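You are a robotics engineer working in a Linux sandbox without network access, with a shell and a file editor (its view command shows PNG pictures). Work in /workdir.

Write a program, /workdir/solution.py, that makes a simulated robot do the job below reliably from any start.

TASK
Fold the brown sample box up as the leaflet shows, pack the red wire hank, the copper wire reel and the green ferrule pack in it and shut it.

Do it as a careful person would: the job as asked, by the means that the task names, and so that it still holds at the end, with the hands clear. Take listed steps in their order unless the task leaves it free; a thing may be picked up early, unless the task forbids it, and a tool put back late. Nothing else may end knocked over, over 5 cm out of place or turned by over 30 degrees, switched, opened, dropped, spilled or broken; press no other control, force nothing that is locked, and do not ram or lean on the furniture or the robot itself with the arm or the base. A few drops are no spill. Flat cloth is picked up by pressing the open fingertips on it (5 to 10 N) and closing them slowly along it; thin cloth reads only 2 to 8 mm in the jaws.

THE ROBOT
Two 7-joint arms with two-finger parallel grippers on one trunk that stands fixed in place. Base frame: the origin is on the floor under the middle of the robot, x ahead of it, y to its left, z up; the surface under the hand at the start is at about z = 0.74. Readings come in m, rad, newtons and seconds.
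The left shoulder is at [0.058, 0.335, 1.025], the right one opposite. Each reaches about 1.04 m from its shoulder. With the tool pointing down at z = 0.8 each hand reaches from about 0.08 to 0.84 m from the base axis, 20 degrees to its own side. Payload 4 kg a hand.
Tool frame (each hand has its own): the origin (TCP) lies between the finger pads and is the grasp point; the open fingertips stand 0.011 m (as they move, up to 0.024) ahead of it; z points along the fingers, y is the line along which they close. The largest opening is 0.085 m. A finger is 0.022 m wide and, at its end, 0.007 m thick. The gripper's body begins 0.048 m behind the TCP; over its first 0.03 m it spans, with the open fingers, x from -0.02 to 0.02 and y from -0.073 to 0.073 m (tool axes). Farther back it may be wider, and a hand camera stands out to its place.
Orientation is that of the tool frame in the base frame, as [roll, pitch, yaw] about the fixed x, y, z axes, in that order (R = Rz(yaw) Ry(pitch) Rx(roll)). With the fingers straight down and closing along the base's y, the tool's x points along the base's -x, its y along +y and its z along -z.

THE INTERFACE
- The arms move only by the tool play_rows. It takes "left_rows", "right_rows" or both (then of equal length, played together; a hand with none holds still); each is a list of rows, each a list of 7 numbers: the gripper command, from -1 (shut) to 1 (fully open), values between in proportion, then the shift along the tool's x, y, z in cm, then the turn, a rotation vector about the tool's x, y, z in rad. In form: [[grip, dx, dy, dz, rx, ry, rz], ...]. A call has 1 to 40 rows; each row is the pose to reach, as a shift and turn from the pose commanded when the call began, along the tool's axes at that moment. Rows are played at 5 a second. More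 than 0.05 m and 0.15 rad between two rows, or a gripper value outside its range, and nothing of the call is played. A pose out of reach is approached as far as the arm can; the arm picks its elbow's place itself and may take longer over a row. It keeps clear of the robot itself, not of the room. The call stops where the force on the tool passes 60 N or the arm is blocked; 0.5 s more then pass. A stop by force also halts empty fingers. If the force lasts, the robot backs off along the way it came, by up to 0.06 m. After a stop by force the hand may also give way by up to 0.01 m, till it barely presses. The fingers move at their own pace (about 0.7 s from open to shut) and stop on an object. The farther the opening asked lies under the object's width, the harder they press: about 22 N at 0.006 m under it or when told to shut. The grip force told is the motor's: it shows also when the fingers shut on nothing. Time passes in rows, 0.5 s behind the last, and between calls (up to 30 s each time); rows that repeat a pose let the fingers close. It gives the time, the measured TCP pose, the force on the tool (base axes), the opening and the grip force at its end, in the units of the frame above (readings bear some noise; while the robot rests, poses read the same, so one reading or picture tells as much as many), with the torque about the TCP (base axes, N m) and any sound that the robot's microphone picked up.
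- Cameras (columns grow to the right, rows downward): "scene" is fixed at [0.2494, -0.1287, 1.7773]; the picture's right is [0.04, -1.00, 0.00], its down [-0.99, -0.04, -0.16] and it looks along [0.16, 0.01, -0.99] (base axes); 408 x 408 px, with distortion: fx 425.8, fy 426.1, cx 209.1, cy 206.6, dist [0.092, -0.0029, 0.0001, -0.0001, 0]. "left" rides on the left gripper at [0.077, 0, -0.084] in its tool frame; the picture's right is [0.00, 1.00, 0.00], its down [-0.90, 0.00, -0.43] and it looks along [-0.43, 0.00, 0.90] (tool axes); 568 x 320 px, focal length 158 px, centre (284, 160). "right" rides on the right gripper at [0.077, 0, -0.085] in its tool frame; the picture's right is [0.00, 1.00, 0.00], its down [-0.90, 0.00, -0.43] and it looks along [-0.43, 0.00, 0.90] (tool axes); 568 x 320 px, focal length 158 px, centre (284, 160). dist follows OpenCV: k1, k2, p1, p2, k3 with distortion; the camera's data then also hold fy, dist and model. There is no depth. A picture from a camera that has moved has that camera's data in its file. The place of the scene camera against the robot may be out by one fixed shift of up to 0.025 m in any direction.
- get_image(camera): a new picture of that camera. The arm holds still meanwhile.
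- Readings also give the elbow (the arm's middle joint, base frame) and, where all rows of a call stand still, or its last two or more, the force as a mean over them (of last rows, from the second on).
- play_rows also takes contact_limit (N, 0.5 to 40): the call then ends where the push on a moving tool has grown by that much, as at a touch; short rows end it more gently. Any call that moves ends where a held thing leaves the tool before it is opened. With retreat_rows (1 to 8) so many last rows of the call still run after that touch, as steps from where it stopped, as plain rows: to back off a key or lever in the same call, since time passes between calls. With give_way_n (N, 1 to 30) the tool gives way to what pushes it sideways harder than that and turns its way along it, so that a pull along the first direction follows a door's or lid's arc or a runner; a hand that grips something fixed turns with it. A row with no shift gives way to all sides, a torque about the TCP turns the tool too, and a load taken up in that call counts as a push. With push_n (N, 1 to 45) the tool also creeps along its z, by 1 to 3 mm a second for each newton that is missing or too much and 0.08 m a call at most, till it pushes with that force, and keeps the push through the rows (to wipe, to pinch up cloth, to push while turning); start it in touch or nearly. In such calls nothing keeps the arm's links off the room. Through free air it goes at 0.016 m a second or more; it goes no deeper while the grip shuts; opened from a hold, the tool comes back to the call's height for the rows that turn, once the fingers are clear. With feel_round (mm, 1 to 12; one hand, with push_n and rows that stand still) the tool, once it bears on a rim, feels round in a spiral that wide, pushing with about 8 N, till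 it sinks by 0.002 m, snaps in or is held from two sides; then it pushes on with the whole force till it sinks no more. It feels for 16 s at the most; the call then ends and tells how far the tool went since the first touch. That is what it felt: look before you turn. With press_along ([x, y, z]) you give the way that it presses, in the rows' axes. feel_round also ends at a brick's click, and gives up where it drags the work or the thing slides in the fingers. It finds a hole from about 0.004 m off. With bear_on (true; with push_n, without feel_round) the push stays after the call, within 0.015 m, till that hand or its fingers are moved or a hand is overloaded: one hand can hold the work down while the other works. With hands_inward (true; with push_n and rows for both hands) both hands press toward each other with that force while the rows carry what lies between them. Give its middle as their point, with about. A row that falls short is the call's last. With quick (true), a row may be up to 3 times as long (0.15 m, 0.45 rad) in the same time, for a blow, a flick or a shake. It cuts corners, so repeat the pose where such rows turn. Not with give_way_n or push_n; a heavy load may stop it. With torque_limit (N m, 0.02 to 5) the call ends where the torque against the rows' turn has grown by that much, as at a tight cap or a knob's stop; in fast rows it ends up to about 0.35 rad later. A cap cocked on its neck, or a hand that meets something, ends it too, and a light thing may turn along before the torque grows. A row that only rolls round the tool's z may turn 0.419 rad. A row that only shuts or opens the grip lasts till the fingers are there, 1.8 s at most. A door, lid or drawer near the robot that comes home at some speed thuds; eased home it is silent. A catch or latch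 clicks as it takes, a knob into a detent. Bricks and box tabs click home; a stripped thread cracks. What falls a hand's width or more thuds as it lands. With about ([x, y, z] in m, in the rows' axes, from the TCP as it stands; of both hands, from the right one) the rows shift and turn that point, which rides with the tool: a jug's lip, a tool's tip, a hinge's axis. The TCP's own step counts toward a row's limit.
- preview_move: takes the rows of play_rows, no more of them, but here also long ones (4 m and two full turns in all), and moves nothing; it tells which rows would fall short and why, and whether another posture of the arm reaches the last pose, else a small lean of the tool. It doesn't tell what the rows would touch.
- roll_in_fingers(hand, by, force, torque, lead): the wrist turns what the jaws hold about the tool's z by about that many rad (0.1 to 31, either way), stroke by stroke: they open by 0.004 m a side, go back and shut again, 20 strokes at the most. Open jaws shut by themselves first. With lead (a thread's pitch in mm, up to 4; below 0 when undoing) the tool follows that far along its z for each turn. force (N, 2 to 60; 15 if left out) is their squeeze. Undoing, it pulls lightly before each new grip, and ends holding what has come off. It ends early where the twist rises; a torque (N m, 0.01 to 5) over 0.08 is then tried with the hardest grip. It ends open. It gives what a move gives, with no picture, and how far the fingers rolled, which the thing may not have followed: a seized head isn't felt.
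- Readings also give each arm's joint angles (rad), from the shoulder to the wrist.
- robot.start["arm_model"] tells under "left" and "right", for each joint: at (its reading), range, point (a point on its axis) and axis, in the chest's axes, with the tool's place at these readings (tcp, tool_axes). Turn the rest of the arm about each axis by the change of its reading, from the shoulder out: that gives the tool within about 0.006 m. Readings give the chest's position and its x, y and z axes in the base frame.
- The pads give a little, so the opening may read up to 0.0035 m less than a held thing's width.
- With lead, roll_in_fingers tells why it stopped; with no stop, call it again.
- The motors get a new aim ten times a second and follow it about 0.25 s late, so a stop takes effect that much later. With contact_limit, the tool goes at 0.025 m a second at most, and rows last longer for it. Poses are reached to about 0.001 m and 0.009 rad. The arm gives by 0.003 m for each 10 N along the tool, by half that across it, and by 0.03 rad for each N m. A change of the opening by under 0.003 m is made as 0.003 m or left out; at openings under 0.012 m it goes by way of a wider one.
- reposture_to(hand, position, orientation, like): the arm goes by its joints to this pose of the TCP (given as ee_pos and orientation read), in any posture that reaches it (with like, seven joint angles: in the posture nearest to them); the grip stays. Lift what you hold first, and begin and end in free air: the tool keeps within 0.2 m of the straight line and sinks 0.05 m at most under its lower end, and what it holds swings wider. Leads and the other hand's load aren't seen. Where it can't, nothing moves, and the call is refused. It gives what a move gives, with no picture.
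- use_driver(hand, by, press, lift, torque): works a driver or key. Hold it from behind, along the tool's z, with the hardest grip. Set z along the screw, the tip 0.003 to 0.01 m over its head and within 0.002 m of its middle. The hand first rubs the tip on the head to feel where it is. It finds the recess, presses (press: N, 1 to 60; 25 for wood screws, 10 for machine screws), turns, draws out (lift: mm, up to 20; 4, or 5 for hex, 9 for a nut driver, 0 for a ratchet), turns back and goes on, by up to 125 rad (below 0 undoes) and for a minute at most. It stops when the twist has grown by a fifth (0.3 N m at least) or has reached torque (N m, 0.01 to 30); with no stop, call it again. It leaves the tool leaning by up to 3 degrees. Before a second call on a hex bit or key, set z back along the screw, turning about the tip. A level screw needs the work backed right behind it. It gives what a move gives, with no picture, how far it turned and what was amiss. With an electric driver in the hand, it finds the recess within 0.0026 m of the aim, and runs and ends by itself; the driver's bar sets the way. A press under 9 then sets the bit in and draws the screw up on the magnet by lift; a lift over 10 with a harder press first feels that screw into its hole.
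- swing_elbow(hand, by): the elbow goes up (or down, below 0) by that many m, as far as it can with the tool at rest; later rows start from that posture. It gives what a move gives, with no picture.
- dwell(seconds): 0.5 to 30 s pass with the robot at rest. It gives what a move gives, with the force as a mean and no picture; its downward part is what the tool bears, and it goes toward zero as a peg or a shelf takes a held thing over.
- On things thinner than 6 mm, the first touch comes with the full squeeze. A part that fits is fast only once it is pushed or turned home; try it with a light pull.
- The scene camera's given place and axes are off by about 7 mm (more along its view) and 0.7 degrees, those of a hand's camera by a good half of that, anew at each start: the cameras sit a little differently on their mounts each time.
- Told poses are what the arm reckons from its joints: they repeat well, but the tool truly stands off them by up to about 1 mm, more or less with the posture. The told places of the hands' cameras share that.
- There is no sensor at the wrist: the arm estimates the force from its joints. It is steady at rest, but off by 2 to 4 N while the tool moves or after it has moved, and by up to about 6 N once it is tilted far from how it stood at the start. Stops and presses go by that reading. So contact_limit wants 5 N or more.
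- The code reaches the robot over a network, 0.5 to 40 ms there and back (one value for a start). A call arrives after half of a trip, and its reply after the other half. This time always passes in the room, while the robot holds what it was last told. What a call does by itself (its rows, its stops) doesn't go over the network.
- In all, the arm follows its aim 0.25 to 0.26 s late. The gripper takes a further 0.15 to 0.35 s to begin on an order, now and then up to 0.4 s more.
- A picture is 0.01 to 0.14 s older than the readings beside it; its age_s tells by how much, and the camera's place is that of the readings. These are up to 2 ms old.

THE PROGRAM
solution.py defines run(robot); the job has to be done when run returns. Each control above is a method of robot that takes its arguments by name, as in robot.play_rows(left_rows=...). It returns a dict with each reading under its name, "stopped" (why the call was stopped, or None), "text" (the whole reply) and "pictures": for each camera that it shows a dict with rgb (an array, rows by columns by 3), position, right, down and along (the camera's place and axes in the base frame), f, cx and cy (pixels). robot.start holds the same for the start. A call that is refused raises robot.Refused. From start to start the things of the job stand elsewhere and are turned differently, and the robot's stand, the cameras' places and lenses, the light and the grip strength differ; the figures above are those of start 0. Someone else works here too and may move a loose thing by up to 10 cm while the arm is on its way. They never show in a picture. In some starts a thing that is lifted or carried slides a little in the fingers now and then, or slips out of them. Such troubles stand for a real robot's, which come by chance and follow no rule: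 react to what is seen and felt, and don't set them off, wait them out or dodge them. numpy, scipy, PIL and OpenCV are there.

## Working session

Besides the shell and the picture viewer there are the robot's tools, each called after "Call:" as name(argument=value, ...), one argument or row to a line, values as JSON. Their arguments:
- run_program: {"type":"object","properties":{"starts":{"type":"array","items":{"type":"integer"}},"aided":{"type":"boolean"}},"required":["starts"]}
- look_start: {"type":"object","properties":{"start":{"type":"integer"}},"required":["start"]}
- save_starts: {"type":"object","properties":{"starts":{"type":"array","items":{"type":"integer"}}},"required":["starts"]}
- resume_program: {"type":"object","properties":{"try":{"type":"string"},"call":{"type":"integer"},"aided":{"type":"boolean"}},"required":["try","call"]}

Start 0 reads:
clock: 0.0
left_ee_pos: [0.5079, 0.1939, 0.9969]
left_orientation: [-3.14, 0.0, 3.141]
left_contact_force: [0.0, 0.0, 0.0]
left_torque: [0.0, 0.0, 0.0]
left_gripper_width: 0.0853
left_grasp_force: 0.0
left_joint angles: [-0.284, 0.606, -0.988, 1.463, 0.51, 1.344, 2.407]
left_elbow: [0.284, 0.4039, 1.3741]
right_ee_pos: [0.4989, -0.3353, 0.9969]
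right_orientation: [3.141, 0.002, 3.141]
right_contact_force: [0.0, 0.0, 0.0]
right_torque: [0.0, 0.0, 0.0]
right_gripper_width: 0.0853
right_grasp_force: 0.0
right_joint angles: [-0.686, 0.579, -1.094, 1.562, 0.527, 1.323, 2.669]
right_elbow: [0.2291, -0.48, 1.3798]
chest position: [-0.0, 0.0001, 1.025]
chest axes: [[1.0, 0.0, 0.0], [0.0, 1.0, 0.0], [0.0, 0.0, 1.0]]
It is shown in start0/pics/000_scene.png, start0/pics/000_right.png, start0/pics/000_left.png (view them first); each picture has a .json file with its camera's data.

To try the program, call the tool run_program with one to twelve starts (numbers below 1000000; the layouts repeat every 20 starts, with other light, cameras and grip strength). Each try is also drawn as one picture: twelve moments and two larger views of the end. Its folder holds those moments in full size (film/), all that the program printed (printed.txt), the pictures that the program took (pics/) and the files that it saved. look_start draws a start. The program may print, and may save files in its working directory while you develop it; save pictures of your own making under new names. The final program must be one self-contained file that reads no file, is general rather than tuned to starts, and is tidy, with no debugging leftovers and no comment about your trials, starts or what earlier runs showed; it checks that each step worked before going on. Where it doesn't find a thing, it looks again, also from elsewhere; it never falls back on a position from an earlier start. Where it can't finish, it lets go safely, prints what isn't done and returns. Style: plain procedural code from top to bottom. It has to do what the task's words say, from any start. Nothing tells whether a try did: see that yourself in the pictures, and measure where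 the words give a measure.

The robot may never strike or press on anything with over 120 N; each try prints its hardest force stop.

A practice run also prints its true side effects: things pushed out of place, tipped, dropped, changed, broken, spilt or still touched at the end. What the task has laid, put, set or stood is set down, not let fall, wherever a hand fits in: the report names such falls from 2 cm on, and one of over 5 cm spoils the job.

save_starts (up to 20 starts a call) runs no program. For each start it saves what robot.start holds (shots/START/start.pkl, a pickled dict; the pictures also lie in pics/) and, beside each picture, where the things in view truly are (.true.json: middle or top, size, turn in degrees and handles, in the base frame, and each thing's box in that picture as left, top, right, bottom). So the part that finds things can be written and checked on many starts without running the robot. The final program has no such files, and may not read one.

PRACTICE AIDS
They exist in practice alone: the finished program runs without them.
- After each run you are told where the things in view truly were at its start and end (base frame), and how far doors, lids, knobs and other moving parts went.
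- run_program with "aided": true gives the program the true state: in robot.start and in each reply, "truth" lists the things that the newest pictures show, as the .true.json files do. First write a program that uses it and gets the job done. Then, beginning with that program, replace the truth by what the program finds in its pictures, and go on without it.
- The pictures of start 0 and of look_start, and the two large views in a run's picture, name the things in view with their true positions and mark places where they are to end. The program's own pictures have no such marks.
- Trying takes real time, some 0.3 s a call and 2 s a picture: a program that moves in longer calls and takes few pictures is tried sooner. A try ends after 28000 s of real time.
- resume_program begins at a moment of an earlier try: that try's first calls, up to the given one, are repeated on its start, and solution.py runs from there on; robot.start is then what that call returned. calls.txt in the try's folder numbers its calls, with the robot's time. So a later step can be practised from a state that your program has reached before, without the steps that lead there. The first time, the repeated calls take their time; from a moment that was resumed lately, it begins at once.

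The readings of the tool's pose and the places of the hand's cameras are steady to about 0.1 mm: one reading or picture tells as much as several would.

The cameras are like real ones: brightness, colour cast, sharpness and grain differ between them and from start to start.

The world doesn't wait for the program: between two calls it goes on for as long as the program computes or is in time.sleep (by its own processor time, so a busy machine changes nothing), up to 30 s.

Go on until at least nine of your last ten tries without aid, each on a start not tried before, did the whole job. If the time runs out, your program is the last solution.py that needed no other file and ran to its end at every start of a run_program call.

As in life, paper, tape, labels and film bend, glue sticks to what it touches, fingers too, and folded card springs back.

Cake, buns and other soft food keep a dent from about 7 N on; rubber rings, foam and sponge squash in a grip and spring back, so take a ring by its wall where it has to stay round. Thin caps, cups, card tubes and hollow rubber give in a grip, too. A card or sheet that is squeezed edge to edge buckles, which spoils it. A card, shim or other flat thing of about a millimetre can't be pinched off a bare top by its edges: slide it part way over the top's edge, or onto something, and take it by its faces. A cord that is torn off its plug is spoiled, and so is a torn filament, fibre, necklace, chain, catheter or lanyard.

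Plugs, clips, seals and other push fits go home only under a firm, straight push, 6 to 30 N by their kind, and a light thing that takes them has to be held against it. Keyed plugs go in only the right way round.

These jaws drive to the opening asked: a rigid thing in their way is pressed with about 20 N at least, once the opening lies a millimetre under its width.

```bash
cd /workdir; ls -laR . | head -50; cat start0/pics/*.json; nproc; free -g; python3 -V; pip list 2>/dev/null
```

```text
.:
total 16
drwxr-xr-x  4 agent agent 4096 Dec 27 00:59 .
drwxr-xr-x 22 root  root  4096 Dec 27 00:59 ..
drwxr-xr-x  2 agent agent 4096 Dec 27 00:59 pics
drwxr-xr-x  3 agent agent 4096 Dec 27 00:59 start0

./pics:
total 8
drwxr-xr-x 2 agent agent 4096 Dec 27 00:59 .
drwxr-xr-x 4 agent agent 4096 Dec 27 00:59 ..

./start0:
total 12
drwxr-xr-x 3 agent agent 4096 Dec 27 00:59 .
drwxr-xr-x 4 agent agent 4096 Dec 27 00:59 ..
drwxr-xr-x 2 agent agent 4096 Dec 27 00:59 pics

./start0/pics:
total 836
drwxr-xr-x 2 agent agent   4096 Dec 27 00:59 .
drwxr-xr-x 3 agent agent   4096 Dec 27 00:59 ..
-rw-r--r-- 1 agent agent    197 Jan  1  1970 000_left.json
-rw-r--r-- 1 agent agent 297592 Jan  1  1970 000_left.png
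-rw-r--r-- 1 agent agent    197 Jan  1  1970 000_right.json
-rw-r--r-- 1 agent agent 267090 Jan  1  1970 000_right.png
-rw-r--r-- 1 agent agent    276 Jan  1  1970 000_scene.json
-rw-r--r-- 1 agent agent 265142 Jan  1  1970 000_scene.png
{"position": [0.4311, 0.1933, 1.0819], "right": [0.0007, 1.0, -0.0006], "down": [0.9024, -0.0004, 0.4308], "along": [0.4308, -0.0008, -0.9024], "f": 158.4, "cx": 284.0, "cy": 160.0, "age_s": 0.028}{"position": [0.4223, -0.3355, 1.0799], "right": [0.0015, 1.0, 0.0006], "down": [0.9019, -0.0016, 0.4318], "along": [0.4318, -0.0001, -0.9019], "f": 158.4, "cx": 284.0, "cy": 160.0, "age_s": 0.042}{"position": [0.2494, -0.1287, 1.7773], "right": [0.0375, -0.9993, 0.0], "down": [-0.9868, -0.037, -0.1577], "along": [0.1576, 0.0059, -0.9875], "f": 425.8, "cx": 209.1, "cy": 206.6, "fy": 426.1, "dist": [0.092, -0.0029, 0.0001, -0.0001, 0], "model": "radial", "age_s": 0.069}2
               total        used        free      shared  buff/cache   available
Mem:               3           0           3           0           0           3
Swap:              0           0           0
Python 3.13.15
```

View /workdir/start0/pics/000_scene.png

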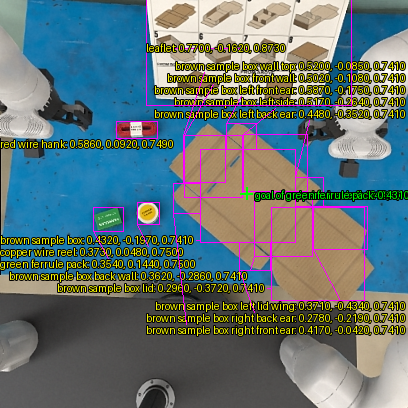

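View /workdir/start0/pics/000_right.png

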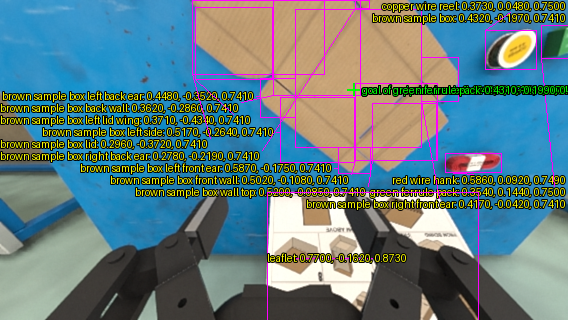

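View /workdir/start0/pics/000_left.png

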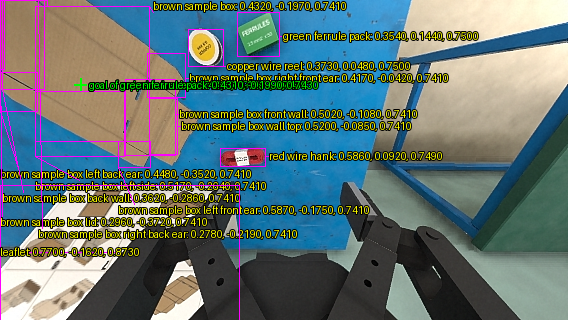

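Call:
save_starts(
  starts=[0,1,2,3,4,5,6,7,8,9,10,11,12,13,14,15,16,17,18,19],
)

```text
shots/0: start.pkl, pics/000_scene.true.json, pics/000_right.true.json, pics/000_left.true.json
shots/1: start.pkl, pics/000_scene.true.json, pics/000_right.true.json, pics/000_left.true.json
shots/2: start.pkl, pics/000_scene.true.json, pics/000_right.true.json, pics/000_left.true.json
shots/3: start.pkl, pics/000_scene.true.json, pics/000_right.true.json, pics/000_left.true.json
shots/4: start.pkl, pics/000_scene.true.json, pics/000_right.true.json, pics/000_left.true.json
shots/5: start.pkl, pics/000_scene.true.json, pics/000_right.true.json, pics/000_left.true.json
shots/6: start.pkl, pics/000_scene.true.json, pics/000_right.true.json, pics/000_left.true.json
shots/7: start.pkl, pics/000_scene.true.json, pics/000_right.true.json, pics/000_left.true.json
shots/8: start.pkl, pics/000_scene.true.json, pics/000_right.true.json, pics/000_left.true.json
shots/9: start.pkl, pics/000_scene.true.json, pics/000_right.true.json, pics/000_left.true.json
shots/10: start.pkl, pics/000_scene.true.json, pics/000_right.true.json, pics/000_left.true.json
shots/11: start.pkl, pics/000_scene.true.json, pics/000_right.true.json, pics/000_left.true.json
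shots/12: start.pkl, pics/000_scene.true.json, pics/000_right.true.json, pics/000_left.true.json
shots/13: start.pkl, pics/000_scene.true.json, pics/000_right.true.json, pics/000_left.true.json
shots/14: start.pkl, pics/000_scene.true.json, pics/000_right.true.json, pics/000_left.true.json
shots/15: start.pkl, pics/000_scene.true.json, pics/000_right.true.json, pics/000_left.true.json
shots/16: start.pkl, pics/000_scene.true.json, pics/000_right.true.json, pics/000_left.true.json
shots/17: start.pkl, pics/000_scene.true.json, pics/000_right.true.json, pics/000_left.true.json
shots/18: start.pkl, pics/000_scene.true.json, pics/000_right.true.json, pics/000_left.true.json
shots/19: start.pkl, pics/000_scene.true.json, pics/000_right.true.json, pics/000_left.true.json
```

```bash
cd /workdir; ls -R shots | head -40; cat shots/0/pics/*scene*.true.json; python3 -c "
import numpy, scipy, cv2, PIL; print(numpy.__version__, scipy.__version__, cv2.__version__, PIL.__version__)
import importlib
for m in ['mujoco','matplotlib','skimage','torch','sklearn']:
    print(m, importlib.util.find_spec(m))"
```

```text
shots:
0
1
10
11
12
13
14
15
16
17
18
19
2
3
4
5
6
7
8
9

shots/0:
pics
start.pkl

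shots/0/pics:
000_left.json
000_left.png
000_left.true.json
000_right.json
000_right.png
000_right.true.json
000_scene.json
000_scene.png
000_scene.true.json

shots/1:
pics
start.pkl
{"time_s": 0.0, "things": [{"name": "brown sample box", "centre": [0.432, -0.197, 0.741], "size": [0.163, 0.173, 0.003], "yaw": 142.0, "tilt": 0, "foot_top_z": [0.74, 0.743], "box": [200, 149, 295, 242]}, {"name": "red wire hank", "centre": [0.586, 0.092, 0.749], "size": [0.103, 0.039, 0.018], "yaw": -84.0, "tilt": 0, "foot_top_z": [0.74, 0.758], "box": [116, 121, 157, 138]}, {"name": "brown sample box inside", "top": [0.431, -0.199, 0.743], "size": [0.136, 0.136], "yaw": 142.0}, {"name": "copper wire reel", "centre": [0.373, 0.048, 0.75], "size": [0.052, 0.052, 0.02], "yaw": -59.0, "tilt": 0, "foot_top_z": [0.74, 0.76], "box": [137, 202, 159, 224]}, {"name": "green ferrule pack", "centre": [0.354, 0.144, 0.75], "size": [0.06, 0.04, 0.02], "yaw": 111.0, "tilt": 0, "foot_top_z": [0.74, 0.76], "box": [93, 207, 123, 231]}, {"name": "brown sample box left back ear", "centre": [0.448, -0.352, 0.741], "handles": [[0.426, -0.364, 0.741]], "moves": "turns", "axis": [-0.79, 0.62, 0.0], "pivot": [0.467, -0.33, 0.741], "now": 0.0, "shut_open": [90.0, 0.0], "box": [295, 177, 323, 206]}, {"name": "brown sample box left side", "centre": [0.517, -0.264, 0.741], "moves": "turns", "axis": [-0.62, -0.79, 0.0], "pivot": [0.496, -0.248, 0.741], "now": -0.0, "shut_open": [90.0, 0.0], "box": [243, 134, 307, 191]}, {"name": "brown sample box back wall", "centre": [0.362, -0.286, 0.741], "moves": "turns", "axis": [-0.79, 0.62, 0.0], "pivot": [0.379, -0.265, 0.741], "now": -0.0, "shut_open": [90.0, 0.0], "box": [254, 193, 312, 256]}, {"name": "brown sample box left lid wing", "centre": [0.371, -0.434, 0.741], "handles":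 [[0.376, -0.454, 0.741]], "moves": "turns", "axis": [-0.62, -0.79, 0.0], "pivot": [0.357, -0.419, 0.741], "now": 0.0, "shut_open": [90.0, 0.0], "box": [313, 206, 367, 249]}, {"name": "brown sample box left front ear", "centre": [0.587, -0.175, 0.741], "handles": [[0.592, -0.151, 0.741]], "moves": "turns", "axis": [0.79, -0.62, 0.0], "pivot": [0.569, -0.199, 0.741], "now": -0.0, "shut_open": [90.0, 0.0], "box": [226, 123, 256, 149]}, {"name": "brown sample box lid", "centre": [0.296, -0.372, 0.741], "moves": "turns", "axis": [-0.79, 0.62, 0.0], "pivot": [0.346, -0.307, 0.741], "now": 0.0, "shut_open": [90.0, 0.0], "box": [271, 207, 364, 300]}, {"name": "brown sample box front wall", "centre": [0.502, -0.108, 0.741], "moves": "turns", "axis": [0.79, -0.62, 0.0], "pivot": [0.486, -0.129, 0.741], "now": -0.0, "shut_open": [90.0, 0.0], "box": [184, 135, 242, 197]}, {"name": "brown sample box right back ear", "centre": [0.278, -0.219, 0.741], "handles": [[0.267, -0.24, 0.741]], "moves": "turns", "axis": [-0.79, 0.62, 0.0], "pivot": [0.295, -0.196, 0.741], "now": 0.0, "shut_open": [90.0, 0.0], "box": [239, 242, 270, 270]}, {"name": "brown sample box wall top", "centre": [0.52, -0.085, 0.741], "moves": "turns", "axis": [0.79, -0.62, 0.0], "pivot": [0.518, -0.087, 0.741], "now": -0.0, "shut_open": [90.0, 0.0], "box": [183, 135, 225, 182]}, {"name": "brown sample box right front ear", "centre": [0.417, -0.042, 0.741], "handles": [[0.434, -0.027, 0.741]], "moves": "turns", "axis": [0.79, -0.62, 0.0], "pivot": [0.398, -0.065, 0.741], "now": -0.0, "shut_open": [90.0, 0.0], "box": [173, 183, 200, 213]}, {"name": "leaflet", "centre": [0.77, -0.162, 0.873], "size": [0.42, 0.193, 0.265], "yaw": -90.0, "tilt": 0, "foot_top_z": [0.74, 1.005], "box": [146, -4, 351, 105]}]}2.3.5 1.16.1 4.12.0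 12.3.0
matplotlib None
skimage None
torch None
sklearn None
```

```bash
cd /workdir; python3 -c "
import pickle, json
d=pickle.load(open('shots/0/start.pkl','rb'))
for k,v in d.items():
    if k=='pictures':
        for c,p in v.items(): print(c,{a:(b if a!='rgb' else b.shape) for a,b in p.items()})
    else: print(k, v)
import cv2, numpy as np
ims=[cv2.imread(f'shots/{i}/pics/000_scene.png') for i in range(20)]
print([i.shape for i in ims])
ims=[cv2.resize(i,(408,408)) for i in ims]
cv2.imwrite('m0.png',np.vstack([np.hstack(ims[r*4:r*4+4]) for r in range(3)]))
cv2.imwrite('m1.png',np.vstack([np.hstack(ims[12+r*4:12+r*4+4]) for r in range(2)]))
"
```

```text
stopped None
text clock: 0.0
left_ee_pos: [0.5079, 0.1939, 0.9969]
left_orientation: [-3.14, 0.0, 3.141]
left_contact_force: [0.0, 0.0, 0.0]
left_torque: [0.0, 0.0, 0.0]
left_gripper_width: 0.0853
left_grasp_force: 0.0
left_joint angles: [-0.284, 0.606, -0.988, 1.463, 0.51, 1.344, 2.407]
left_elbow: [0.284, 0.4039, 1.3741]
right_ee_pos: [0.4989, -0.3353, 0.9969]
right_orientation: [3.141, 0.002, 3.141]
right_contact_force: [0.0, 0.0, 0.0]
right_torque: [0.0, 0.0, 0.0]
right_gripper_width: 0.0853
right_grasp_force: 0.0
right_joint angles: [-0.686, 0.579, -1.094, 1.562, 0.527, 1.323, 2.669]
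right_elbow: [0.2291, -0.48, 1.3798]
chest position: [-0.0, 0.0001, 1.025]
chest axes: [[1.0, 0.0, 0.0], [0.0, 1.0, 0.0], [0.0, 0.0, 1.0]]
clock 0.0
left_ee_pos [0.5079, 0.1939, 0.9969]
left_orientation [-3.14, 0.0, 3.141]
left_contact_force [0.0, 0.0, 0.0]
left_torque [0.0, 0.0, 0.0]
left_gripper_width 0.0853
left_grasp_force 0.0
left_joint angles [-0.284, 0.606, -0.988, 1.463, 0.51, 1.344, 2.407]
left_elbow [0.284, 0.4039, 1.3741]
right_ee_pos [0.4989, -0.3353, 0.9969]
right_orientation [3.141, 0.002, 3.141]
right_contact_force [0.0, 0.0, 0.0]
right_torque [0.0, 0.0, 0.0]
right_gripper_width 0.0853
right_grasp_force 0.0
right_joint angles [-0.686, 0.579, -1.094, 1.562, 0.527, 1.323, 2.669]
right_elbow [0.2291, -0.48, 1.3798]
chest position [-0.0, 0.0001, 1.025]
chest axes [[1.0, 0.0, 0.0], [0.0, 1.0, 0.0], [0.0, 0.0, 1.0]]
scene {'position': array([ 0.2494, -0.1287,  1.7773]), 'right': array([ 0.0375, -0.9993,  0.    ]), 'down': array([-0.9868, -0.037 , -0.1577]), 'along': array([ 0.1576,  0.0059, -0.9875]), 'f': 425.8, 'cx': 209.1, 'cy': 206.6, 'fy': 426.1, 'dist': array([ 0.092 , -0.0029,  0.0001, -0.0001,  0.    ]), 'model': 'radial', 'age_s': 0.069, 'rgb': (408, 408, 3)}
right {'position': array([ 0.4223, -0.3355,  1.0799]), 'right': array([1.5e-03, 1.0e+00, 6.0e-04]), 'down': array([ 0.9019, -0.0016,  0.4318]), 'along': array([ 4.318e-01, -1.000e-04, -9.019e-01]), 'f': 158.4, 'cx': 284.0, 'cy': 160.0, 'age_s': 0.042, 'rgb': (320, 568, 3)}
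left {'position': array([0.4311, 0.1933, 1.0819]), 'right': array([ 7.e-04,  1.e+00, -6.e-04]), 'down': array([ 9.024e-01, -4.000e-04,  4.308e-01]), 'along': array([ 4.308e-01, -8.000e-04, -9.024e-01]), 'f': 158.4, 'cx': 284.0, 'cy': 160.0, 'age_s': 0.028, 'rgb': (320, 568, 3)}
arm_model {'left': {'at': [-0.28501, 0.60633, -0.98716, 1.46328, 0.50894, 1.34408, 2.40751], 'range': [[-3.05433, 3.05433], [-2.19911, 2.19911], [-3.05433, 3.05433], [0.03491, 2.53073], [-3.05433, 3.05433], [-2.04204, 2.04204], [-3.05433, 3.05433]], 'point': [[0.06, 0.33, -0.1284], [0.0585, 0.3352, 0.0], [0.1717, 0.375, 0.1729], [0.2836, 0.4041, 0.3488], [0.4313, 0.2635, 0.3052], [0.5078, 0.1942, 0.2815], [0.5078, 0.1939, 0.114]], 'axis': [[0.0, 0.0, -1.0], [-0.2811, 0.9597, 0.0], [0.5468, 0.1602, 0.8218], [0.5032, 0.7216, -0.4755], [0.724, -0.6524, -0.2239], [0.6693, 0.743, -0.0007], [0.0002, -0.0012, -1.0]], 'slides': [False, False, False, False, False, False, False], 'tcp': [0.5078, 0.1937, -0.028], 'tool_axes': [[-1.0, -0.0008, -0.0002], [-0.0008, 1.0, -0.0012], [0.0002, -0.0012, -1.0]]}, 'right': {'at': [-0.68539, 0.5798, -1.0938, 1.56207, 0.52674, 1.32261, 2.66861], 'range': [[-3.05433, 3.05433], [-2.19911, 2.19911], [-3.05433, 3.05433], [0.03491, 2.53073], [-3.05433, 3.05433], [-2.04204, 2.04204], [-3.05433, 3.05433]], 'point': [[0.06, -0.33, -0.1284], [0.0566, -0.3342, 0.0], [0.1418, -0.4121, 0.176], [0.2292, -0.4798, 0.3551], [0.4073, -0.3825, 0.3073], [0.4987, -0.3355, 0.2814], [0.4989, -0.3354, 0.1139]], 'axis': [[0.0, 0.0, 1.0], [0.633, 0.7741, 0.0], [-0.4242, 0.3469, -0.8365], [-0.2847, 0.8258, 0.4868], [-0.8633, -0.4416, 0.2443], [-0.4555, 0.8902, -0.0008], [-0.0015, 0.0001, 1.0]], 'slides': [False, False, False, False, False, False, False], 'tcp': [0.4991, -0.3354, -0.0281], 'tool_axes':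 [[-1.0, 0.0, -0.0015], [0.0, 1.0, -0.0001], [0.0015, -0.0001, -1.0]]}}
[(408, 408, 3), (408, 408, 3), (408, 408, 3), (408, 408, 3), (408, 408, 3), (408, 408, 3), (408, 408, 3), (408, 408, 3), (408, 408, 3), (408, 408, 3), (408, 408, 3), (408, 408, 3), (408, 408, 3), (408, 408, 3), (408, 408, 3), (408, 408, 3), (408, 408, 3), (408, 408, 3), (408, 408, 3), (408, 408, 3)]
```

View /workdir/m0.png

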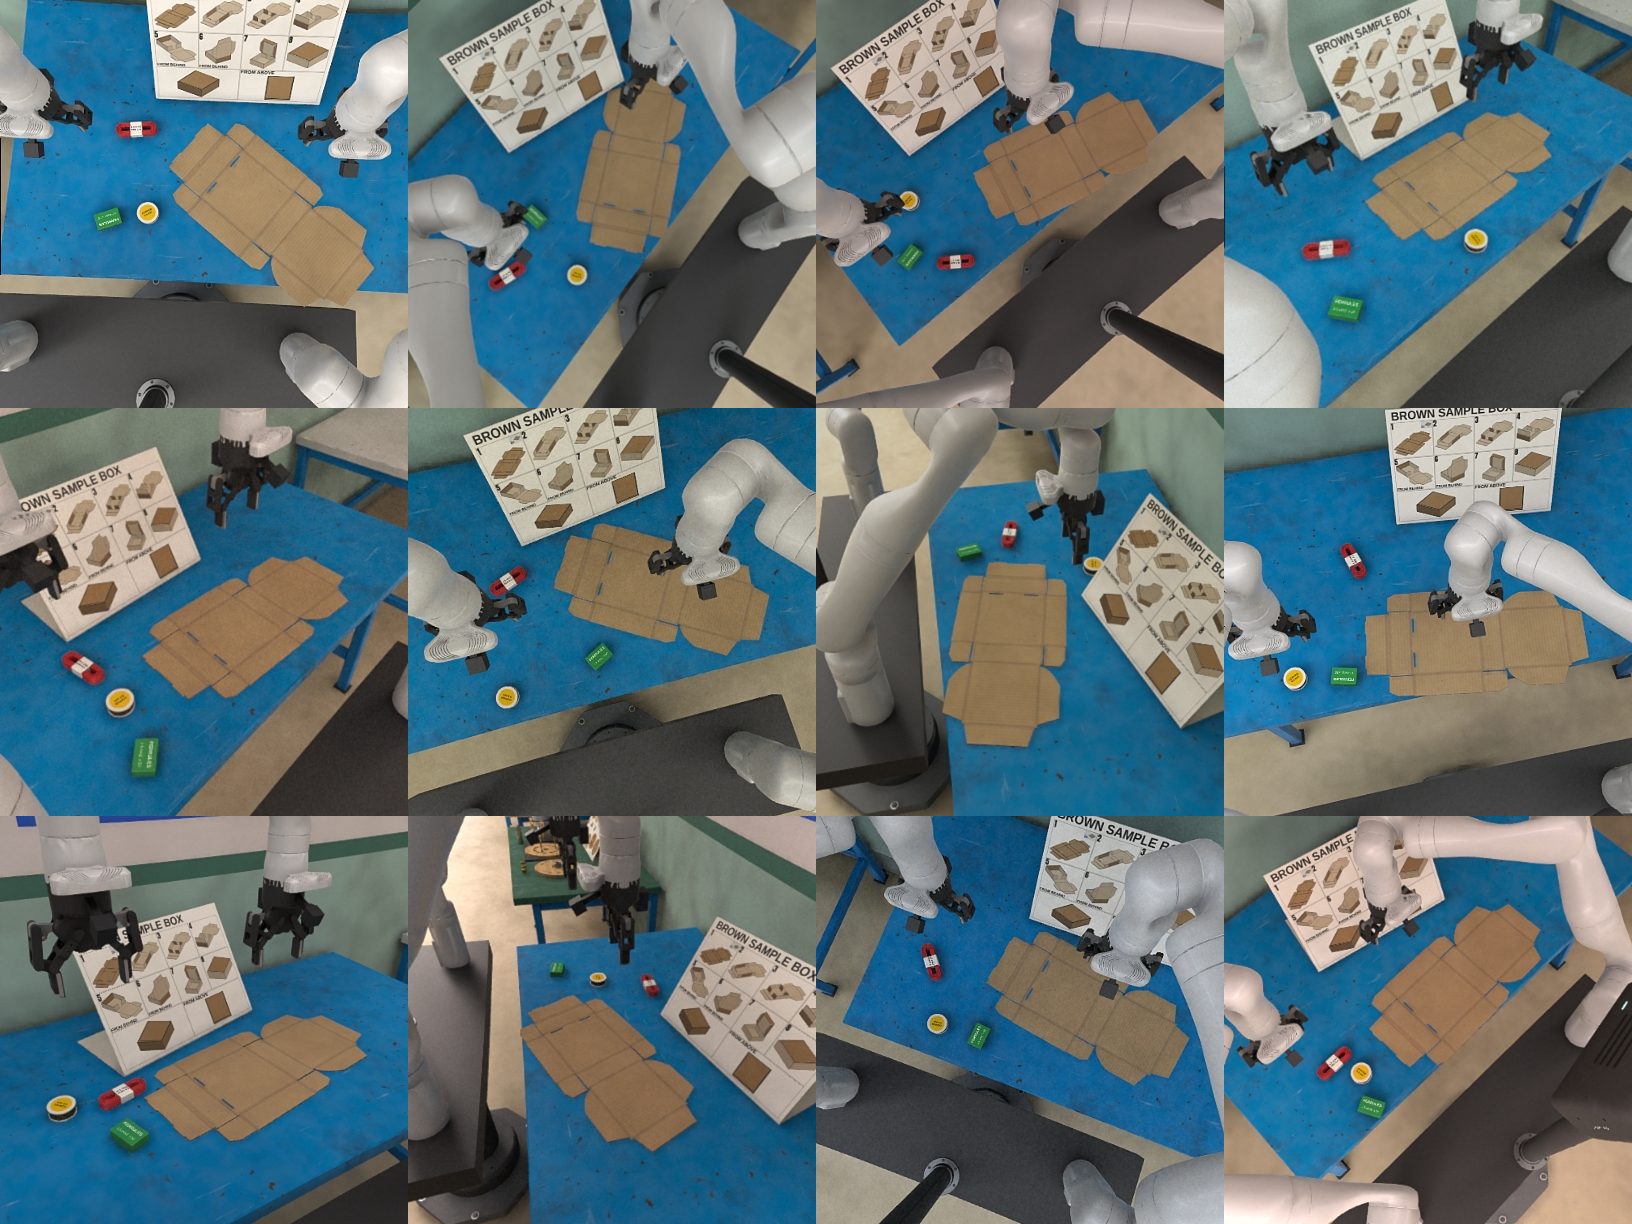

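View /workdir/m1.png

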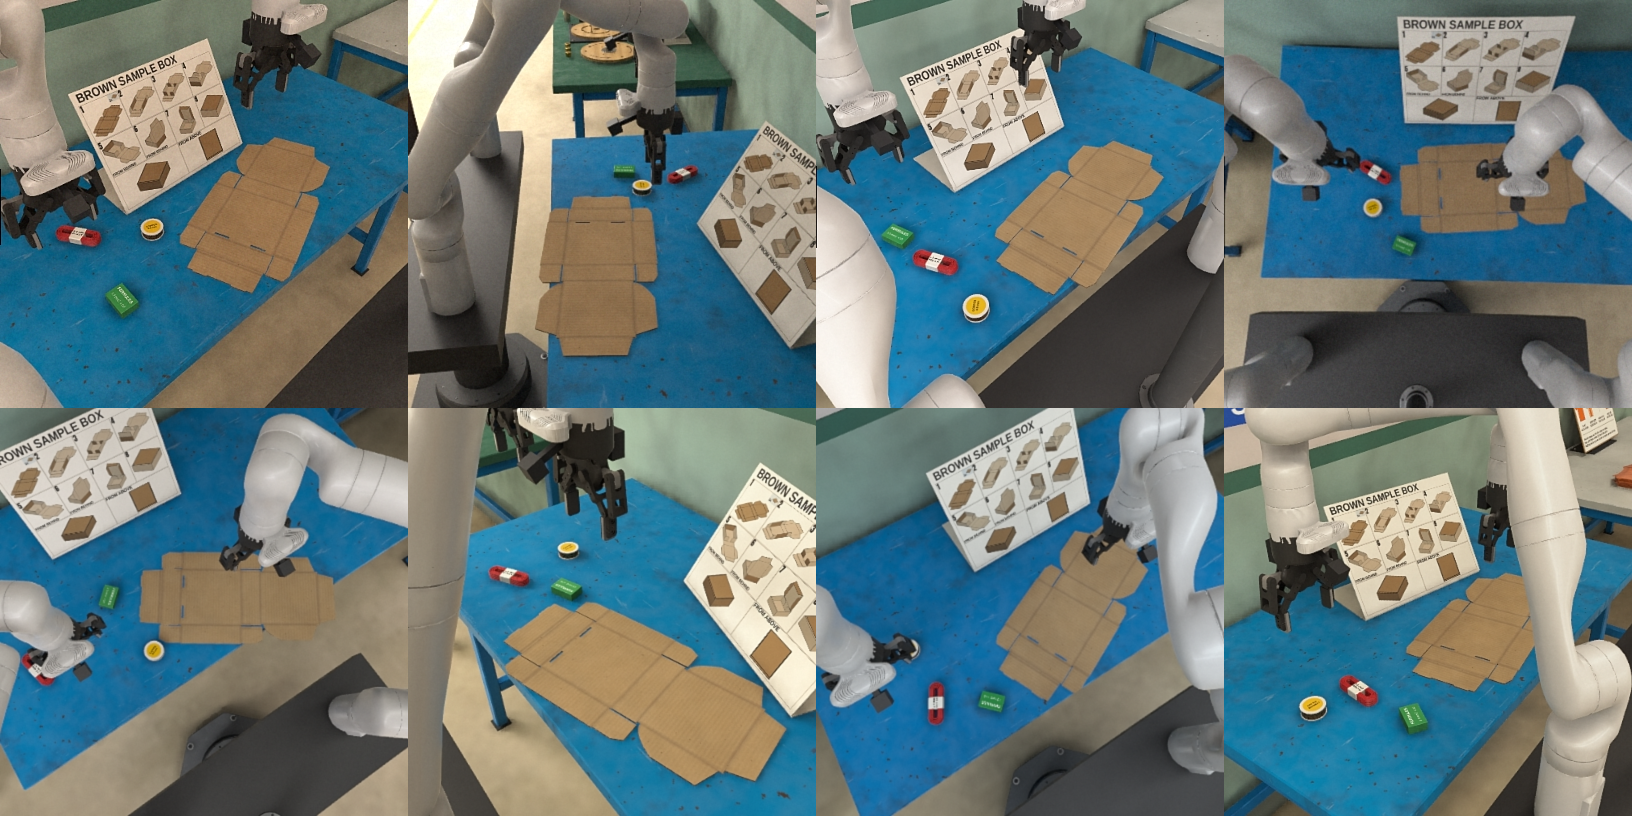

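```bash
cd /workdir; cat > tab.py <<'E'
import json, numpy as np, pickle
for s in range(20):
    T={}
    for c in ['scene','left','right']:
        for t in json.load(open(f'shots/{s}/pics/000_{c}.true.json'))['things']:
            T[t['name']]=t
    b=T['brown sample box']; i=T['brown sample box inside']
    d=pickle.load(open(f'shots/{s}/start.pkl','rb'))
    print(s,b['centre'],b['size'],b['yaw'],i['top'],i['size'], 'leaf',T['leaflet']['centre'],T['leaflet']['yaw'], 'L',d['left_ee_pos'],'R',d['right_ee_pos'], d['chest position'])
    for n in ['red wire hank','copper wire reel','green ferrule pack']:
        if n in T: print('     ',n,T[n]['centre'],T[n]['size'],T[n]['yaw'])
    print('     ',[k for k in T if not k.startswith('brown') ], len(T))
E
python3 tab.py
```

```text
0 [0.432, -0.197, 0.741] [0.163, 0.173, 0.003] 142.0 [0.431, -0.199, 0.743] [0.136, 0.136] leaf [0.77, -0.162, 0.873] -90.0 L [0.5079, 0.1939, 0.9969] R [0.4989, -0.3353, 0.9969] [-0.0, 0.0001, 1.025]
      red wire hank [0.586, 0.092, 0.749] [0.103, 0.039, 0.018] -84.0
      copper wire reel [0.373, 0.048, 0.75] [0.052, 0.052, 0.02] -59.0
      green ferrule pack [0.354, 0.144, 0.75] [0.06, 0.04, 0.02] 111.0
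      ['red wire hank', 'copper wire reel', 'green ferrule pack', 'leaflet'] 16Traceback (most recent call last):
  File "/workdir/tab.py", line 9, in <module>
    print(s,b['centre'],b['size'],b['yaw'],i['top'],i['size'], 'leaf',T['leaflet']['centre'],T['leaflet']['yaw'], 'L',d['left_ee_pos'],'R',d['right_ee_pos'], d['chest position'])
                                                                      ~^^^^^^^^^^^
KeyError: 'leaflet'
```

```bash
cd /workdir; cat > tab2.py <<'E'
import json, numpy as np, pickle,sys
for s in map(int,sys.argv[1:]):
    T={}
    for c in ['scene','left','right']:
        for t in json.load(open(f'shots/{s}/pics/000_{c}.true.json'))['things']:
            T[t['name']]=t
    b=T['brown sample box']; i=T['brown sample box inside']
    a=np.radians(b['yaw']); R=np.array([[np.cos(a),-np.sin(a),0],[np.sin(a),np.cos(a),0],[0,0,1]])
    o=np.array(i['top']); o[2]=b['foot_top_z'][0]
    f=lambda p:np.round((np.array(p)-o)@R*1000,0)
    print(s,b['size'],i['size'],f(b['centre']))
    for k,t in sorted(T.items()):
        if 'pivot' in t: print(f'   {k[17:]:18s} c',f(t['centre']),'piv',f(t['pivot']),'ax',np.round(np.array(t['axis'])@R,2),[f(h) for h in t.get('handles',[])],t['shut_open'])
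E
python3 tab2.py 0 5 7 15 17
```

```text
0 [0.163, 0.173, 0.003] [0.136, 0.136] [ 0. -2.  1.]
   back wall          c [  1. 111.   1.] piv [ 0. 84.  1.] ax [ 1. -0.  0.] [] [90.0, 0.0]
   front wall         c [   0. -115.    1.] piv [ -0. -89.   1.] ax [-1.  0.  0.] [] [90.0, 0.0]
   left back ear      c [-108.  110.    1.] piv [-109.   81.    1.] ax [ 1. -0.  0.] [array([-98., 133.,   1.])] [90.0, 0.0]
   left front ear     c [-108. -115.    1.] piv [-109.  -85.    1.] ax [-1.  0.  0.] [array([ -97., -137.,    1.])] [90.0, 0.0]
   left lid wing      c [-97. 222.   1.] piv [-77. 219.   1.] ax [0. 1. 0.] [array([-114.,  235.,    1.])] [90.0, 0.0]
   left side          c [-108.   -2.    1.] piv [-81.  -1.   1.] ax [0. 1. 0.] [] [90.0, 0.0]
   lid                c [ -0. 219.   1.] piv [  0. 137.   1.] ax [ 1. -0.  0.] [] [90.0, 0.0]
   right back ear     c [108. 110.   1.] piv [109.  81.   1.] ax [ 1. -0.  0.] [array([104., 133.,   1.])] [90.0, 0.0]
   right front ear    c [ 108. -115.    1.] piv [109. -85.   1.] ax [-1.  0.  0.] [array([ 104., -137.,    1.])] [90.0, 0.0]
   wall top           c [   0. -145.    1.] piv [   0. -142.    1.] ax [-1.  0.  0.] [] [90.0, 0.0]
5 [0.163, 0.173, 0.003] [0.136, 0.136] [ 1. -2.  1.]
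   back wall          c [  1. 111.   1.] piv [ 1. 84.  1.] ax [1.   0.01 0.  ] [] [90.0, 0.0]
   front wall         c [   0. -115.    1.] piv [  1. -88.   1.] ax [-1.   -0.01  0.  ] [] [90.0, 0.0]
   left back ear      c [-107.  111.    1.] piv [-108.   81.    1.] ax [1.   0.01 0.  ] [array([-97., 133.,   1.])] [90.0, 0.0]
   left lid wing      c [-98. 223.   1.] piv [-77. 220.   1.] ax [-0.01  1.    0.  ] [array([-114.,  235.,    1.])] [90.0, 0.0]
   left side          c [-108.   -2.    1.] piv [-81.  -2.   1.] ax [-0.01  1.    0.  ] [] [90.0, 0.0]
   lid                c [  0. 219.   1.] piv [  0. 138.   1.] ax [1.   0.01 0.  ] [] [90.0, 0.0]
   lid flap           c [ -0. 323.   1.] piv [ -0. 301.   1.] ax [1.   0.01 0.  ] [array([ -0., 338.,   1.])] [90.0, 0.0]
   right back ear     c [108. 111.   1.] piv [109.  82.   1.] ax [1.   0.01 0.  ] [array([104., 134.,   1.])] [90.0, 0.0]
   right front ear    c [ 108. -114.    1.] piv [109. -85.   1.] ax [-1.   -0.01  0.  ] [array([ 104., -137.,    1.])] [90.0, 0.0]
   right lid wing     c [ 98. 223.   1.] piv [ 77. 220.   1.] ax [ 0.01 -1.    0.  ] [array([114., 235.,   1.])] [90.0, 0.0]
   right side         c [108.  -1.   1.] piv [83. -2.  1.] ax [ 0.01 -1.    0.  ] [] [90.0, 0.0]
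7 [0.163, 0.173, 0.003] [0.136, 0.136] [-1. -2.  1.]
   back wall          c [ -1. 111.   1.] piv [-1. 85.  1.] ax [1.   0.01 0.  ] [] [90.0, 0.0]
   front wall         c [   0. -115.    1.] piv [ -0. -88.   1.] ax [-1.   -0.01  0.  ] [] [90.0, 0.0]
   inner wall         c [   1. -175.    1.] piv [   1. -149.    1.] ax [-1.   -0.01  0.  ] [array([   1., -192.,    1.])] [90.0, 0.0]
   left back ear      c [-110.  110.    1.] piv [-110.   81.    1.] ax [1.   0.01 0.  ] [array([-99., 132.,   1.])] [90.0, 0.0]
   left front ear     c [-107. -115.    1.] piv [-109.  -86.    1.] ax [-1.   -0.01  0.  ] [array([ -97., -138.,    1.])] [90.0, 0.0]
   left side          c [-109.   -3.    1.] piv [-82.  -3.   1.] ax [-0.01  1.    0.  ] [] [90.0, 0.0]
   lid                c [ -2. 219.   1.] piv [ -2. 137.   1.] ax [1.   0.01 0.  ] [] [90.0, 0.0]
   right back ear     c [107. 111.   1.] piv [108.  82.   1.] ax [1.   0.01 0.  ] [array([102., 134.,   1.])] [90.0, 0.0]
   right front ear    c [ 108. -113.    1.] piv [108. -84.   1.] ax [-1.   -0.01  0.  ] [array([ 105., -136.,    1.])] [90.0, 0.0]
   right side         c [108.  -1.   1.] piv [81. -1.  1.] ax [ 0.01 -1.    0.  ] [] [90.0, 0.0]
   wall top           c [   1. -145.    1.] piv [   1. -142.    1.] ax [-1.   -0.01  0.  ] [] [90.0, 0.0]
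15 [0.163, 0.173, 0.003] [0.136, 0.136] [-0. -2.  1.]
   back wall          c [ -0. 111.   1.] piv [-0. 85.  1.] ax [1. 0. 0.] [] [90.0, 0.0]
   front wall         c [  -1. -115.    1.] piv [ -1. -88.   1.] ax [-1. -0.  0.] [] [90.0, 0.0]
   left back ear      c [-108.  111.    1.] piv [-109.   82.    1.] ax [1. 0. 0.] [array([-97., 134.,   1.])] [90.0, 0.0]
   left lid wing      c [-97. 223.   1.] piv [-77. 220.   1.] ax [-0.  1.  0.] [array([-114.,  236.,    1.])] [90.0, 0.0]
   left side          c [-108.   -1.    1.] piv [-82.  -1.   1.] ax [-0.  1.  0.] [] [90.0, 0.0]
   lid                c [  0. 220.   1.] piv [  1. 137.   1.] ax [1. 0. 0.] [] [90.0, 0.0]
   right back ear     c [108. 110.   1.] piv [109.  81.   1.] ax [1. 0. 0.] [array([104., 133.,   1.])] [90.0, 0.0]
   right front ear    c [ 107. -115.    1.] piv [108. -86.   1.] ax [-1. -0.  0.] [array([ 103., -137.,    1.])] [90.0, 0.0]
   right lid wing     c [ 98. 223.   1.] piv [ 77. 219.   1.] ax [ 0. -1.  0.] [array([115., 235.,   1.])] [90.0, 0.0]
   right side         c [108.  -3.   1.] piv [81. -3.  1.] ax [ 0. -1.  0.] [] [90.0, 0.0]
   wall top           c [  -1. -145.    1.] piv [  -1. -141.    1.] ax [-1. -0.  0.] [] [90.0, 0.0]
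17 [0.163, 0.173, 0.003] [0.136, 0.136] [-1. -2.  1.]
   back wall          c [ -0. 111.   1.] piv [-0. 85.  1.] ax [0.99 0.   0.  ] [] [90.0, 0.0]
   front wall         c [   0. -115.    1.] piv [  0. -88.   1.] ax [-0.99 -0.    0.  ] [] [90.0, 0.0]
   inner wall         c [   1. -174.    1.] piv [   1. -148.    1.] ax [-0.99 -0.    0.  ] [array([   1., -193.,    1.])] [90.0, 0.0]
   left back ear      c [-108.  110.    1.] piv [-109.   81.    1.] ax [0.99 0.   0.  ] [array([-98., 133.,   1.])] [90.0, 0.0]
   left front ear     c [-107. -115.    1.] piv [-108.  -86.    1.] ax [-0.99 -0.    0.  ] [array([ -97., -138.,    1.])] [90.0, 0.0]
   left side          c [-108.   -3.    1.] piv [-81.  -2.   1.] ax [-0.    0.99  0.  ] [] [90.0, 0.0]
   lid                c [ -1. 219.   1.] piv [ -0. 138.   1.] ax [0.99 0.   0.  ] [] [90.0, 0.0]
   right back ear     c [107. 111.   1.] piv [108.  82.   1.] ax [0.99 0.   0.  ] [array([103., 134.,   1.])] [90.0, 0.0]
   right front ear    c [ 108. -114.    1.] piv [109. -85.   1.] ax [-0.99 -0.    0.  ] [array([ 104., -137.,    1.])] [90.0, 0.0]
   right side         c [108.  -1.   1.] piv [81. -1.  1.] ax [ 0.   -0.99  0.  ] [] [90.0, 0.0]
   wall top           c [   0. -145.    1.] piv [   0. -142.    1.] ax [-0.99 -0.    0.  ] [] [90.0, 0.0]
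```

```bash
cd /workdir; cat > tab.py <<'E'
import json, numpy as np, pickle
for s in range(20):
    T={}
    for c in ['scene','left','right']:
        for t in json.load(open(f'shots/{s}/pics/000_{c}.true.json'))['things']:
            T[t['name']]=t
    b=T['brown sample box']; i=T['brown sample box inside']
    d=pickle.load(open(f'shots/{s}/start.pkl','rb'))
    l=T.get('leaflet',{})
    print(s,b['centre'],b['size'],b['yaw'], 'leaf',l.get('centre'),l.get('yaw'), 'L',d['left_ee_pos'],'R',d['right_ee_pos'], d['chest position'][2])
    print('     ',[(n[:3],T[n]['centre'],T[n]['size'],T[n]['yaw']) for n in ['red wire hank','copper wire reel','green ferrule pack'] if n in T],[k for k in T if k[:3] not in('bro','red','cop','gre','lea') ])
E
python3 tab.py
```

```text
0 [0.432, -0.197, 0.741] [0.163, 0.173, 0.003] 142.0 leaf [0.77, -0.162, 0.873] -90.0 L [0.5079, 0.1939, 0.9969] R [0.4989, -0.3353, 0.9969] 1.025
      [('red', [0.586, 0.092, 0.749], [0.103, 0.039, 0.018], -84.0), ('cop', [0.373, 0.048, 0.75], [0.052, 0.052, 0.02], -59.0), ('gre', [0.354, 0.144, 0.75], [0.06, 0.04, 0.02], 111.0)] []
1 [0.432, -0.232, 0.741] [0.163, 0.173, 0.003] -154.0 leaf None None L [0.5354, 0.0931, 0.9748] R [0.5022, -0.3569, 1.005] 1.0248
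      [('red', [0.536, 0.187, 0.749], [0.103, 0.039, 0.018], -108.0), ('cop', [0.385, 0.072, 0.75], [0.052, 0.052, 0.02], 21.0), ('gre', [0.582, 0.018, 0.75], [0.06, 0.04, 0.02], 175.0)] []
2 [0.397, -0.123, 0.741] [0.163, 0.173, 0.003] 167.0 leaf [0.767, -0.045, 0.873] -90.0 L [0.462, 0.2858, 1.0419] R [0.4509, -0.0904, 1.065] 1.0247
      [('red', [0.341, 0.248, 0.749], [0.103, 0.039, 0.018], -125.0), ('cop', [0.562, 0.245, 0.75], [0.052, 0.052, 0.02], -82.0), ('gre', [0.432, 0.335, 0.75], [0.06, 0.04, 0.02], 104.0)] []
3 [0.509, -0.19, 0.741] [0.163, 0.173, 0.003] 179.0 leaf None None L [0.5238, 0.1449, 0.984] R [0.4721, -0.2698, 1.0107] 1.0249
      [('red', [0.525, 0.155, 0.749], [0.103, 0.039, 0.018], -123.0), ('cop', [0.319, -0.114, 0.75], [0.052, 0.052, 0.02], -10.0), ('gre', [0.376, 0.202, 0.75], [0.06, 0.04, 0.02], -142.0)] []
4 [0.45, -0.236, 0.741] [0.163, 0.173, 0.003] 176.0 leaf None None L [0.5213, 0.1527, 1.0319] R [0.476, -0.2624, 1.0247] 1.0248
      [('red', [0.601, 0.062, 0.749], [0.103, 0.039, 0.018], 7.0), ('cop', [0.476, 0.065, 0.75], [0.052, 0.052, 0.02], 85.0), ('gre', [0.355, 0.107, 0.75], [0.06, 0.04, 0.02], 133.0)] []
5 [0.535, -0.186, 0.741] [0.163, 0.173, 0.003] 149.0 leaf None None L [0.4456, 0.1136, 1.0741] R [0.4768, -0.2607, 1.0038] 1.0248
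      [('red', [0.616, 0.131, 0.749], [0.103, 0.039, 0.018], -68.0), ('cop', [0.328, 0.193, 0.75], [0.052, 0.052, 0.02], 59.0), ('gre', [0.366, -0.049, 0.75], [0.06, 0.04, 0.02], -63.0)] []
6 [0.389, -0.13, 0.741] [0.163, 0.173, 0.003] 166.0 leaf [0.721, -0.267, 0.873] -76.0 L [0.4897, 0.2361, 1.0494] R [0.5162, -0.1703, 0.9837] 1.0247
      [('red', [0.436, 0.182, 0.749], [0.103, 0.039, 0.018], 72.0), ('cop', [0.633, 0.008, 0.75], [0.052, 0.052, 0.02], 76.0), ('gre', [0.314, 0.123, 0.75], [0.06, 0.04, 0.02], 12.0)] []
7 [0.479, -0.018, 0.741] [0.163, 0.173, 0.003] 171.0 leaf None None L [0.4423, 0.3157, 1.0631] R [0.4577, -0.0445, 0.9963] 1.0246
      [('red', [0.74, 0.173, 0.749], [0.103, 0.039, 0.018], 18.0), ('cop', [0.456, 0.356, 0.75], [0.052, 0.052, 0.02], -61.0), ('gre', [0.437, 0.241, 0.75], [0.06, 0.04, 0.02], 76.0)] []
8 [0.485, -0.161, 0.741] [0.163, 0.173, 0.003] -171.0 leaf [0.759, -0.126, 0.873] -76.0 L [0.4387, 0.1375, 1.0608] R [0.4899, -0.2356, 1.0043] 1.0248
      [('red', [0.555, 0.08, 0.749], [0.103, 0.039, 0.018], 102.0), ('cop', [0.572, 0.196, 0.75], [0.052, 0.052, 0.02], 42.0), ('gre', [0.439, 0.112, 0.75], [0.06, 0.04, 0.02], -161.0)] []
9 [0.425, -0.169, 0.741] [0.163, 0.173, 0.003] -158.0 leaf None None L [0.4464, 0.1099, 1.0666] R [0.5038, -0.2038, 1.0256] 1.0249
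      [('red', [0.664, 0.032, 0.749], [0.103, 0.039, 0.018], -90.0), ('cop', [0.51, 0.098, 0.75], [0.052, 0.052, 0.02], 94.0), ('gre', [0.389, 0.187, 0.75], [0.06, 0.04, 0.02], 75.0)] []
10 [0.491, -0.127, 0.741] [0.163, 0.173, 0.003] 171.0 leaf [0.759, -0.175, 0.873] -89.0 L [0.5139, 0.1757, 0.9867] R [0.5083, -0.1909, 1.0403] 1.0248
      [('red', [0.448, 0.239, 0.749], [0.103, 0.039, 0.018], -142.0), ('cop', [0.295, 0.158, 0.75], [0.052, 0.052, 0.02], 99.0), ('gre', [0.304, 0.043, 0.75], [0.06, 0.04, 0.02], -4.0)] []
11 [0.389, -0.127, 0.741] [0.163, 0.173, 0.003] -178.0 leaf [0.734, -0.162, 0.873] -101.0 L [0.4743, 0.265, 1.0079] R [0.5345, -0.095, 0.9788] 1.0247
      [('red', [0.449, 0.201, 0.749], [0.103, 0.039, 0.018], -89.0), ('cop', [0.38, 0.17, 0.75], [0.052, 0.052, 0.02], -171.0), ('gre', [0.297, 0.209, 0.75], [0.06, 0.04, 0.02], -152.0)] []
12 [0.476, -0.235, 0.741] [0.163, 0.173, 0.003] -157.0 leaf [0.795, -0.22, 0.873] -87.0 L [0.513, 0.1802, 0.9863] R [0.4876, -0.2414, 1.0716] 1.0248
      [('red', [0.7, 0.108, 0.749], [0.103, 0.039, 0.018], 35.0), ('cop', [0.603, -0.029, 0.75], [0.052, 0.052, 0.02], -113.0), ('gre', [0.488, 0.129, 0.75], [0.06, 0.04, 0.02], 180.0)] []
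13 [0.379, -0.164, 0.741] [0.163, 0.173, 0.003] 175.0 leaf [0.767, -0.302, 0.873] -78.0 L [0.5177, 0.1657, 1.0188] R [0.4932, -0.2282, 0.9794] 1.0247
      [('red', [0.638, 0.117, 0.749], [0.103, 0.039, 0.018], 32.0), ('cop', [0.512, 0.056, 0.75], [0.052, 0.052, 0.02], 87.0), ('gre', [0.472, 0.15, 0.75], [0.06, 0.04, 0.02], 172.0)] []
14 [0.335, -0.176, 0.741] [0.163, 0.173, 0.003] -167.0 leaf [0.71, -0.23, 0.873] -88.0 L [0.5149, 0.1739, 1.0015] R [0.4977, -0.2178, 1.0493] 1.0248
      [('red', [0.447, 0.138, 0.749], [0.103, 0.039, 0.018], -151.0), ('cop', [0.295, 0.139, 0.75], [0.052, 0.052, 0.02], -45.0), ('gre', [0.566, 0.162, 0.75], [0.06, 0.04, 0.02], -160.0)] []
15 [0.534, -0.135, 0.741] [0.163, 0.173, 0.003] -176.0 leaf None None L [0.5079, 0.1932, 1.0247] R [0.5047, -0.2013, 0.9786] 1.0249
      [('red', [0.573, 0.141, 0.749], [0.103, 0.039, 0.018], 60.0), ('cop', [0.464, 0.143, 0.75], [0.052, 0.052, 0.02], -70.0), ('gre', [0.355, 0.048, 0.75], [0.06, 0.04, 0.02], -111.0)] []
16 [0.52, -0.211, 0.741] [0.163, 0.173, 0.003] 146.0 leaf None None L [0.5283, 0.1265, 0.9926] R [0.4709, -0.2718, 1.0766] 1.0246
      [('red', [0.605, 0.284, 0.749], [0.103, 0.039, 0.018], -169.0), ('cop', [0.476, 0.005, 0.75], [0.052, 0.052, 0.02], -67.0), ('gre', [0.675, 0.029, 0.75], [0.06, 0.04, 0.02], 133.0)] []
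17 [0.464, -0.113, 0.741] [0.163, 0.173, 0.003] -165.0 leaf None None L [0.4982, 0.2173, 1.0449] R [0.4392, -0.1371, 1.073] 1.0247
      [('red', [0.452, 0.247, 0.749], [0.103, 0.039, 0.018], 119.0), ('cop', [0.623, 0.251, 0.75], [0.052, 0.052, 0.02], 8.0), ('gre', [0.53, 0.116, 0.75], [0.06, 0.04, 0.02], 109.0)] []
18 [0.48, -0.25, 0.741] [0.163, 0.173, 0.003] -155.0 leaf None None L [0.5202, 0.1577, 1.0218] R [0.505, -0.3652, 1.01] 1.0249
      [('red', [0.476, 0.14, 0.749], [0.103, 0.039, 0.018], 152.0), ('cop', [0.639, 0.137, 0.75], [0.052, 0.052, 0.02], -161.0), ('gre', [0.403, 0.019, 0.75], [0.06, 0.04, 0.02], 44.0)] []
19 [0.445, -0.031, 0.741] [0.163, 0.173, 0.003] -171.0 leaf None None L [0.4952, 0.4412, 1.0277] R [0.3759, 0.0151, 1.0133] 1.0249
      [('red', [0.537, 0.301, 0.749], [0.103, 0.039, 0.018], 172.0), ('cop', [0.572, 0.396, 0.75], [0.052, 0.052, 0.02], 82.0), ('gre', [0.39, 0.302, 0.75], [0.06, 0.04, 0.02], -33.0)] []
```

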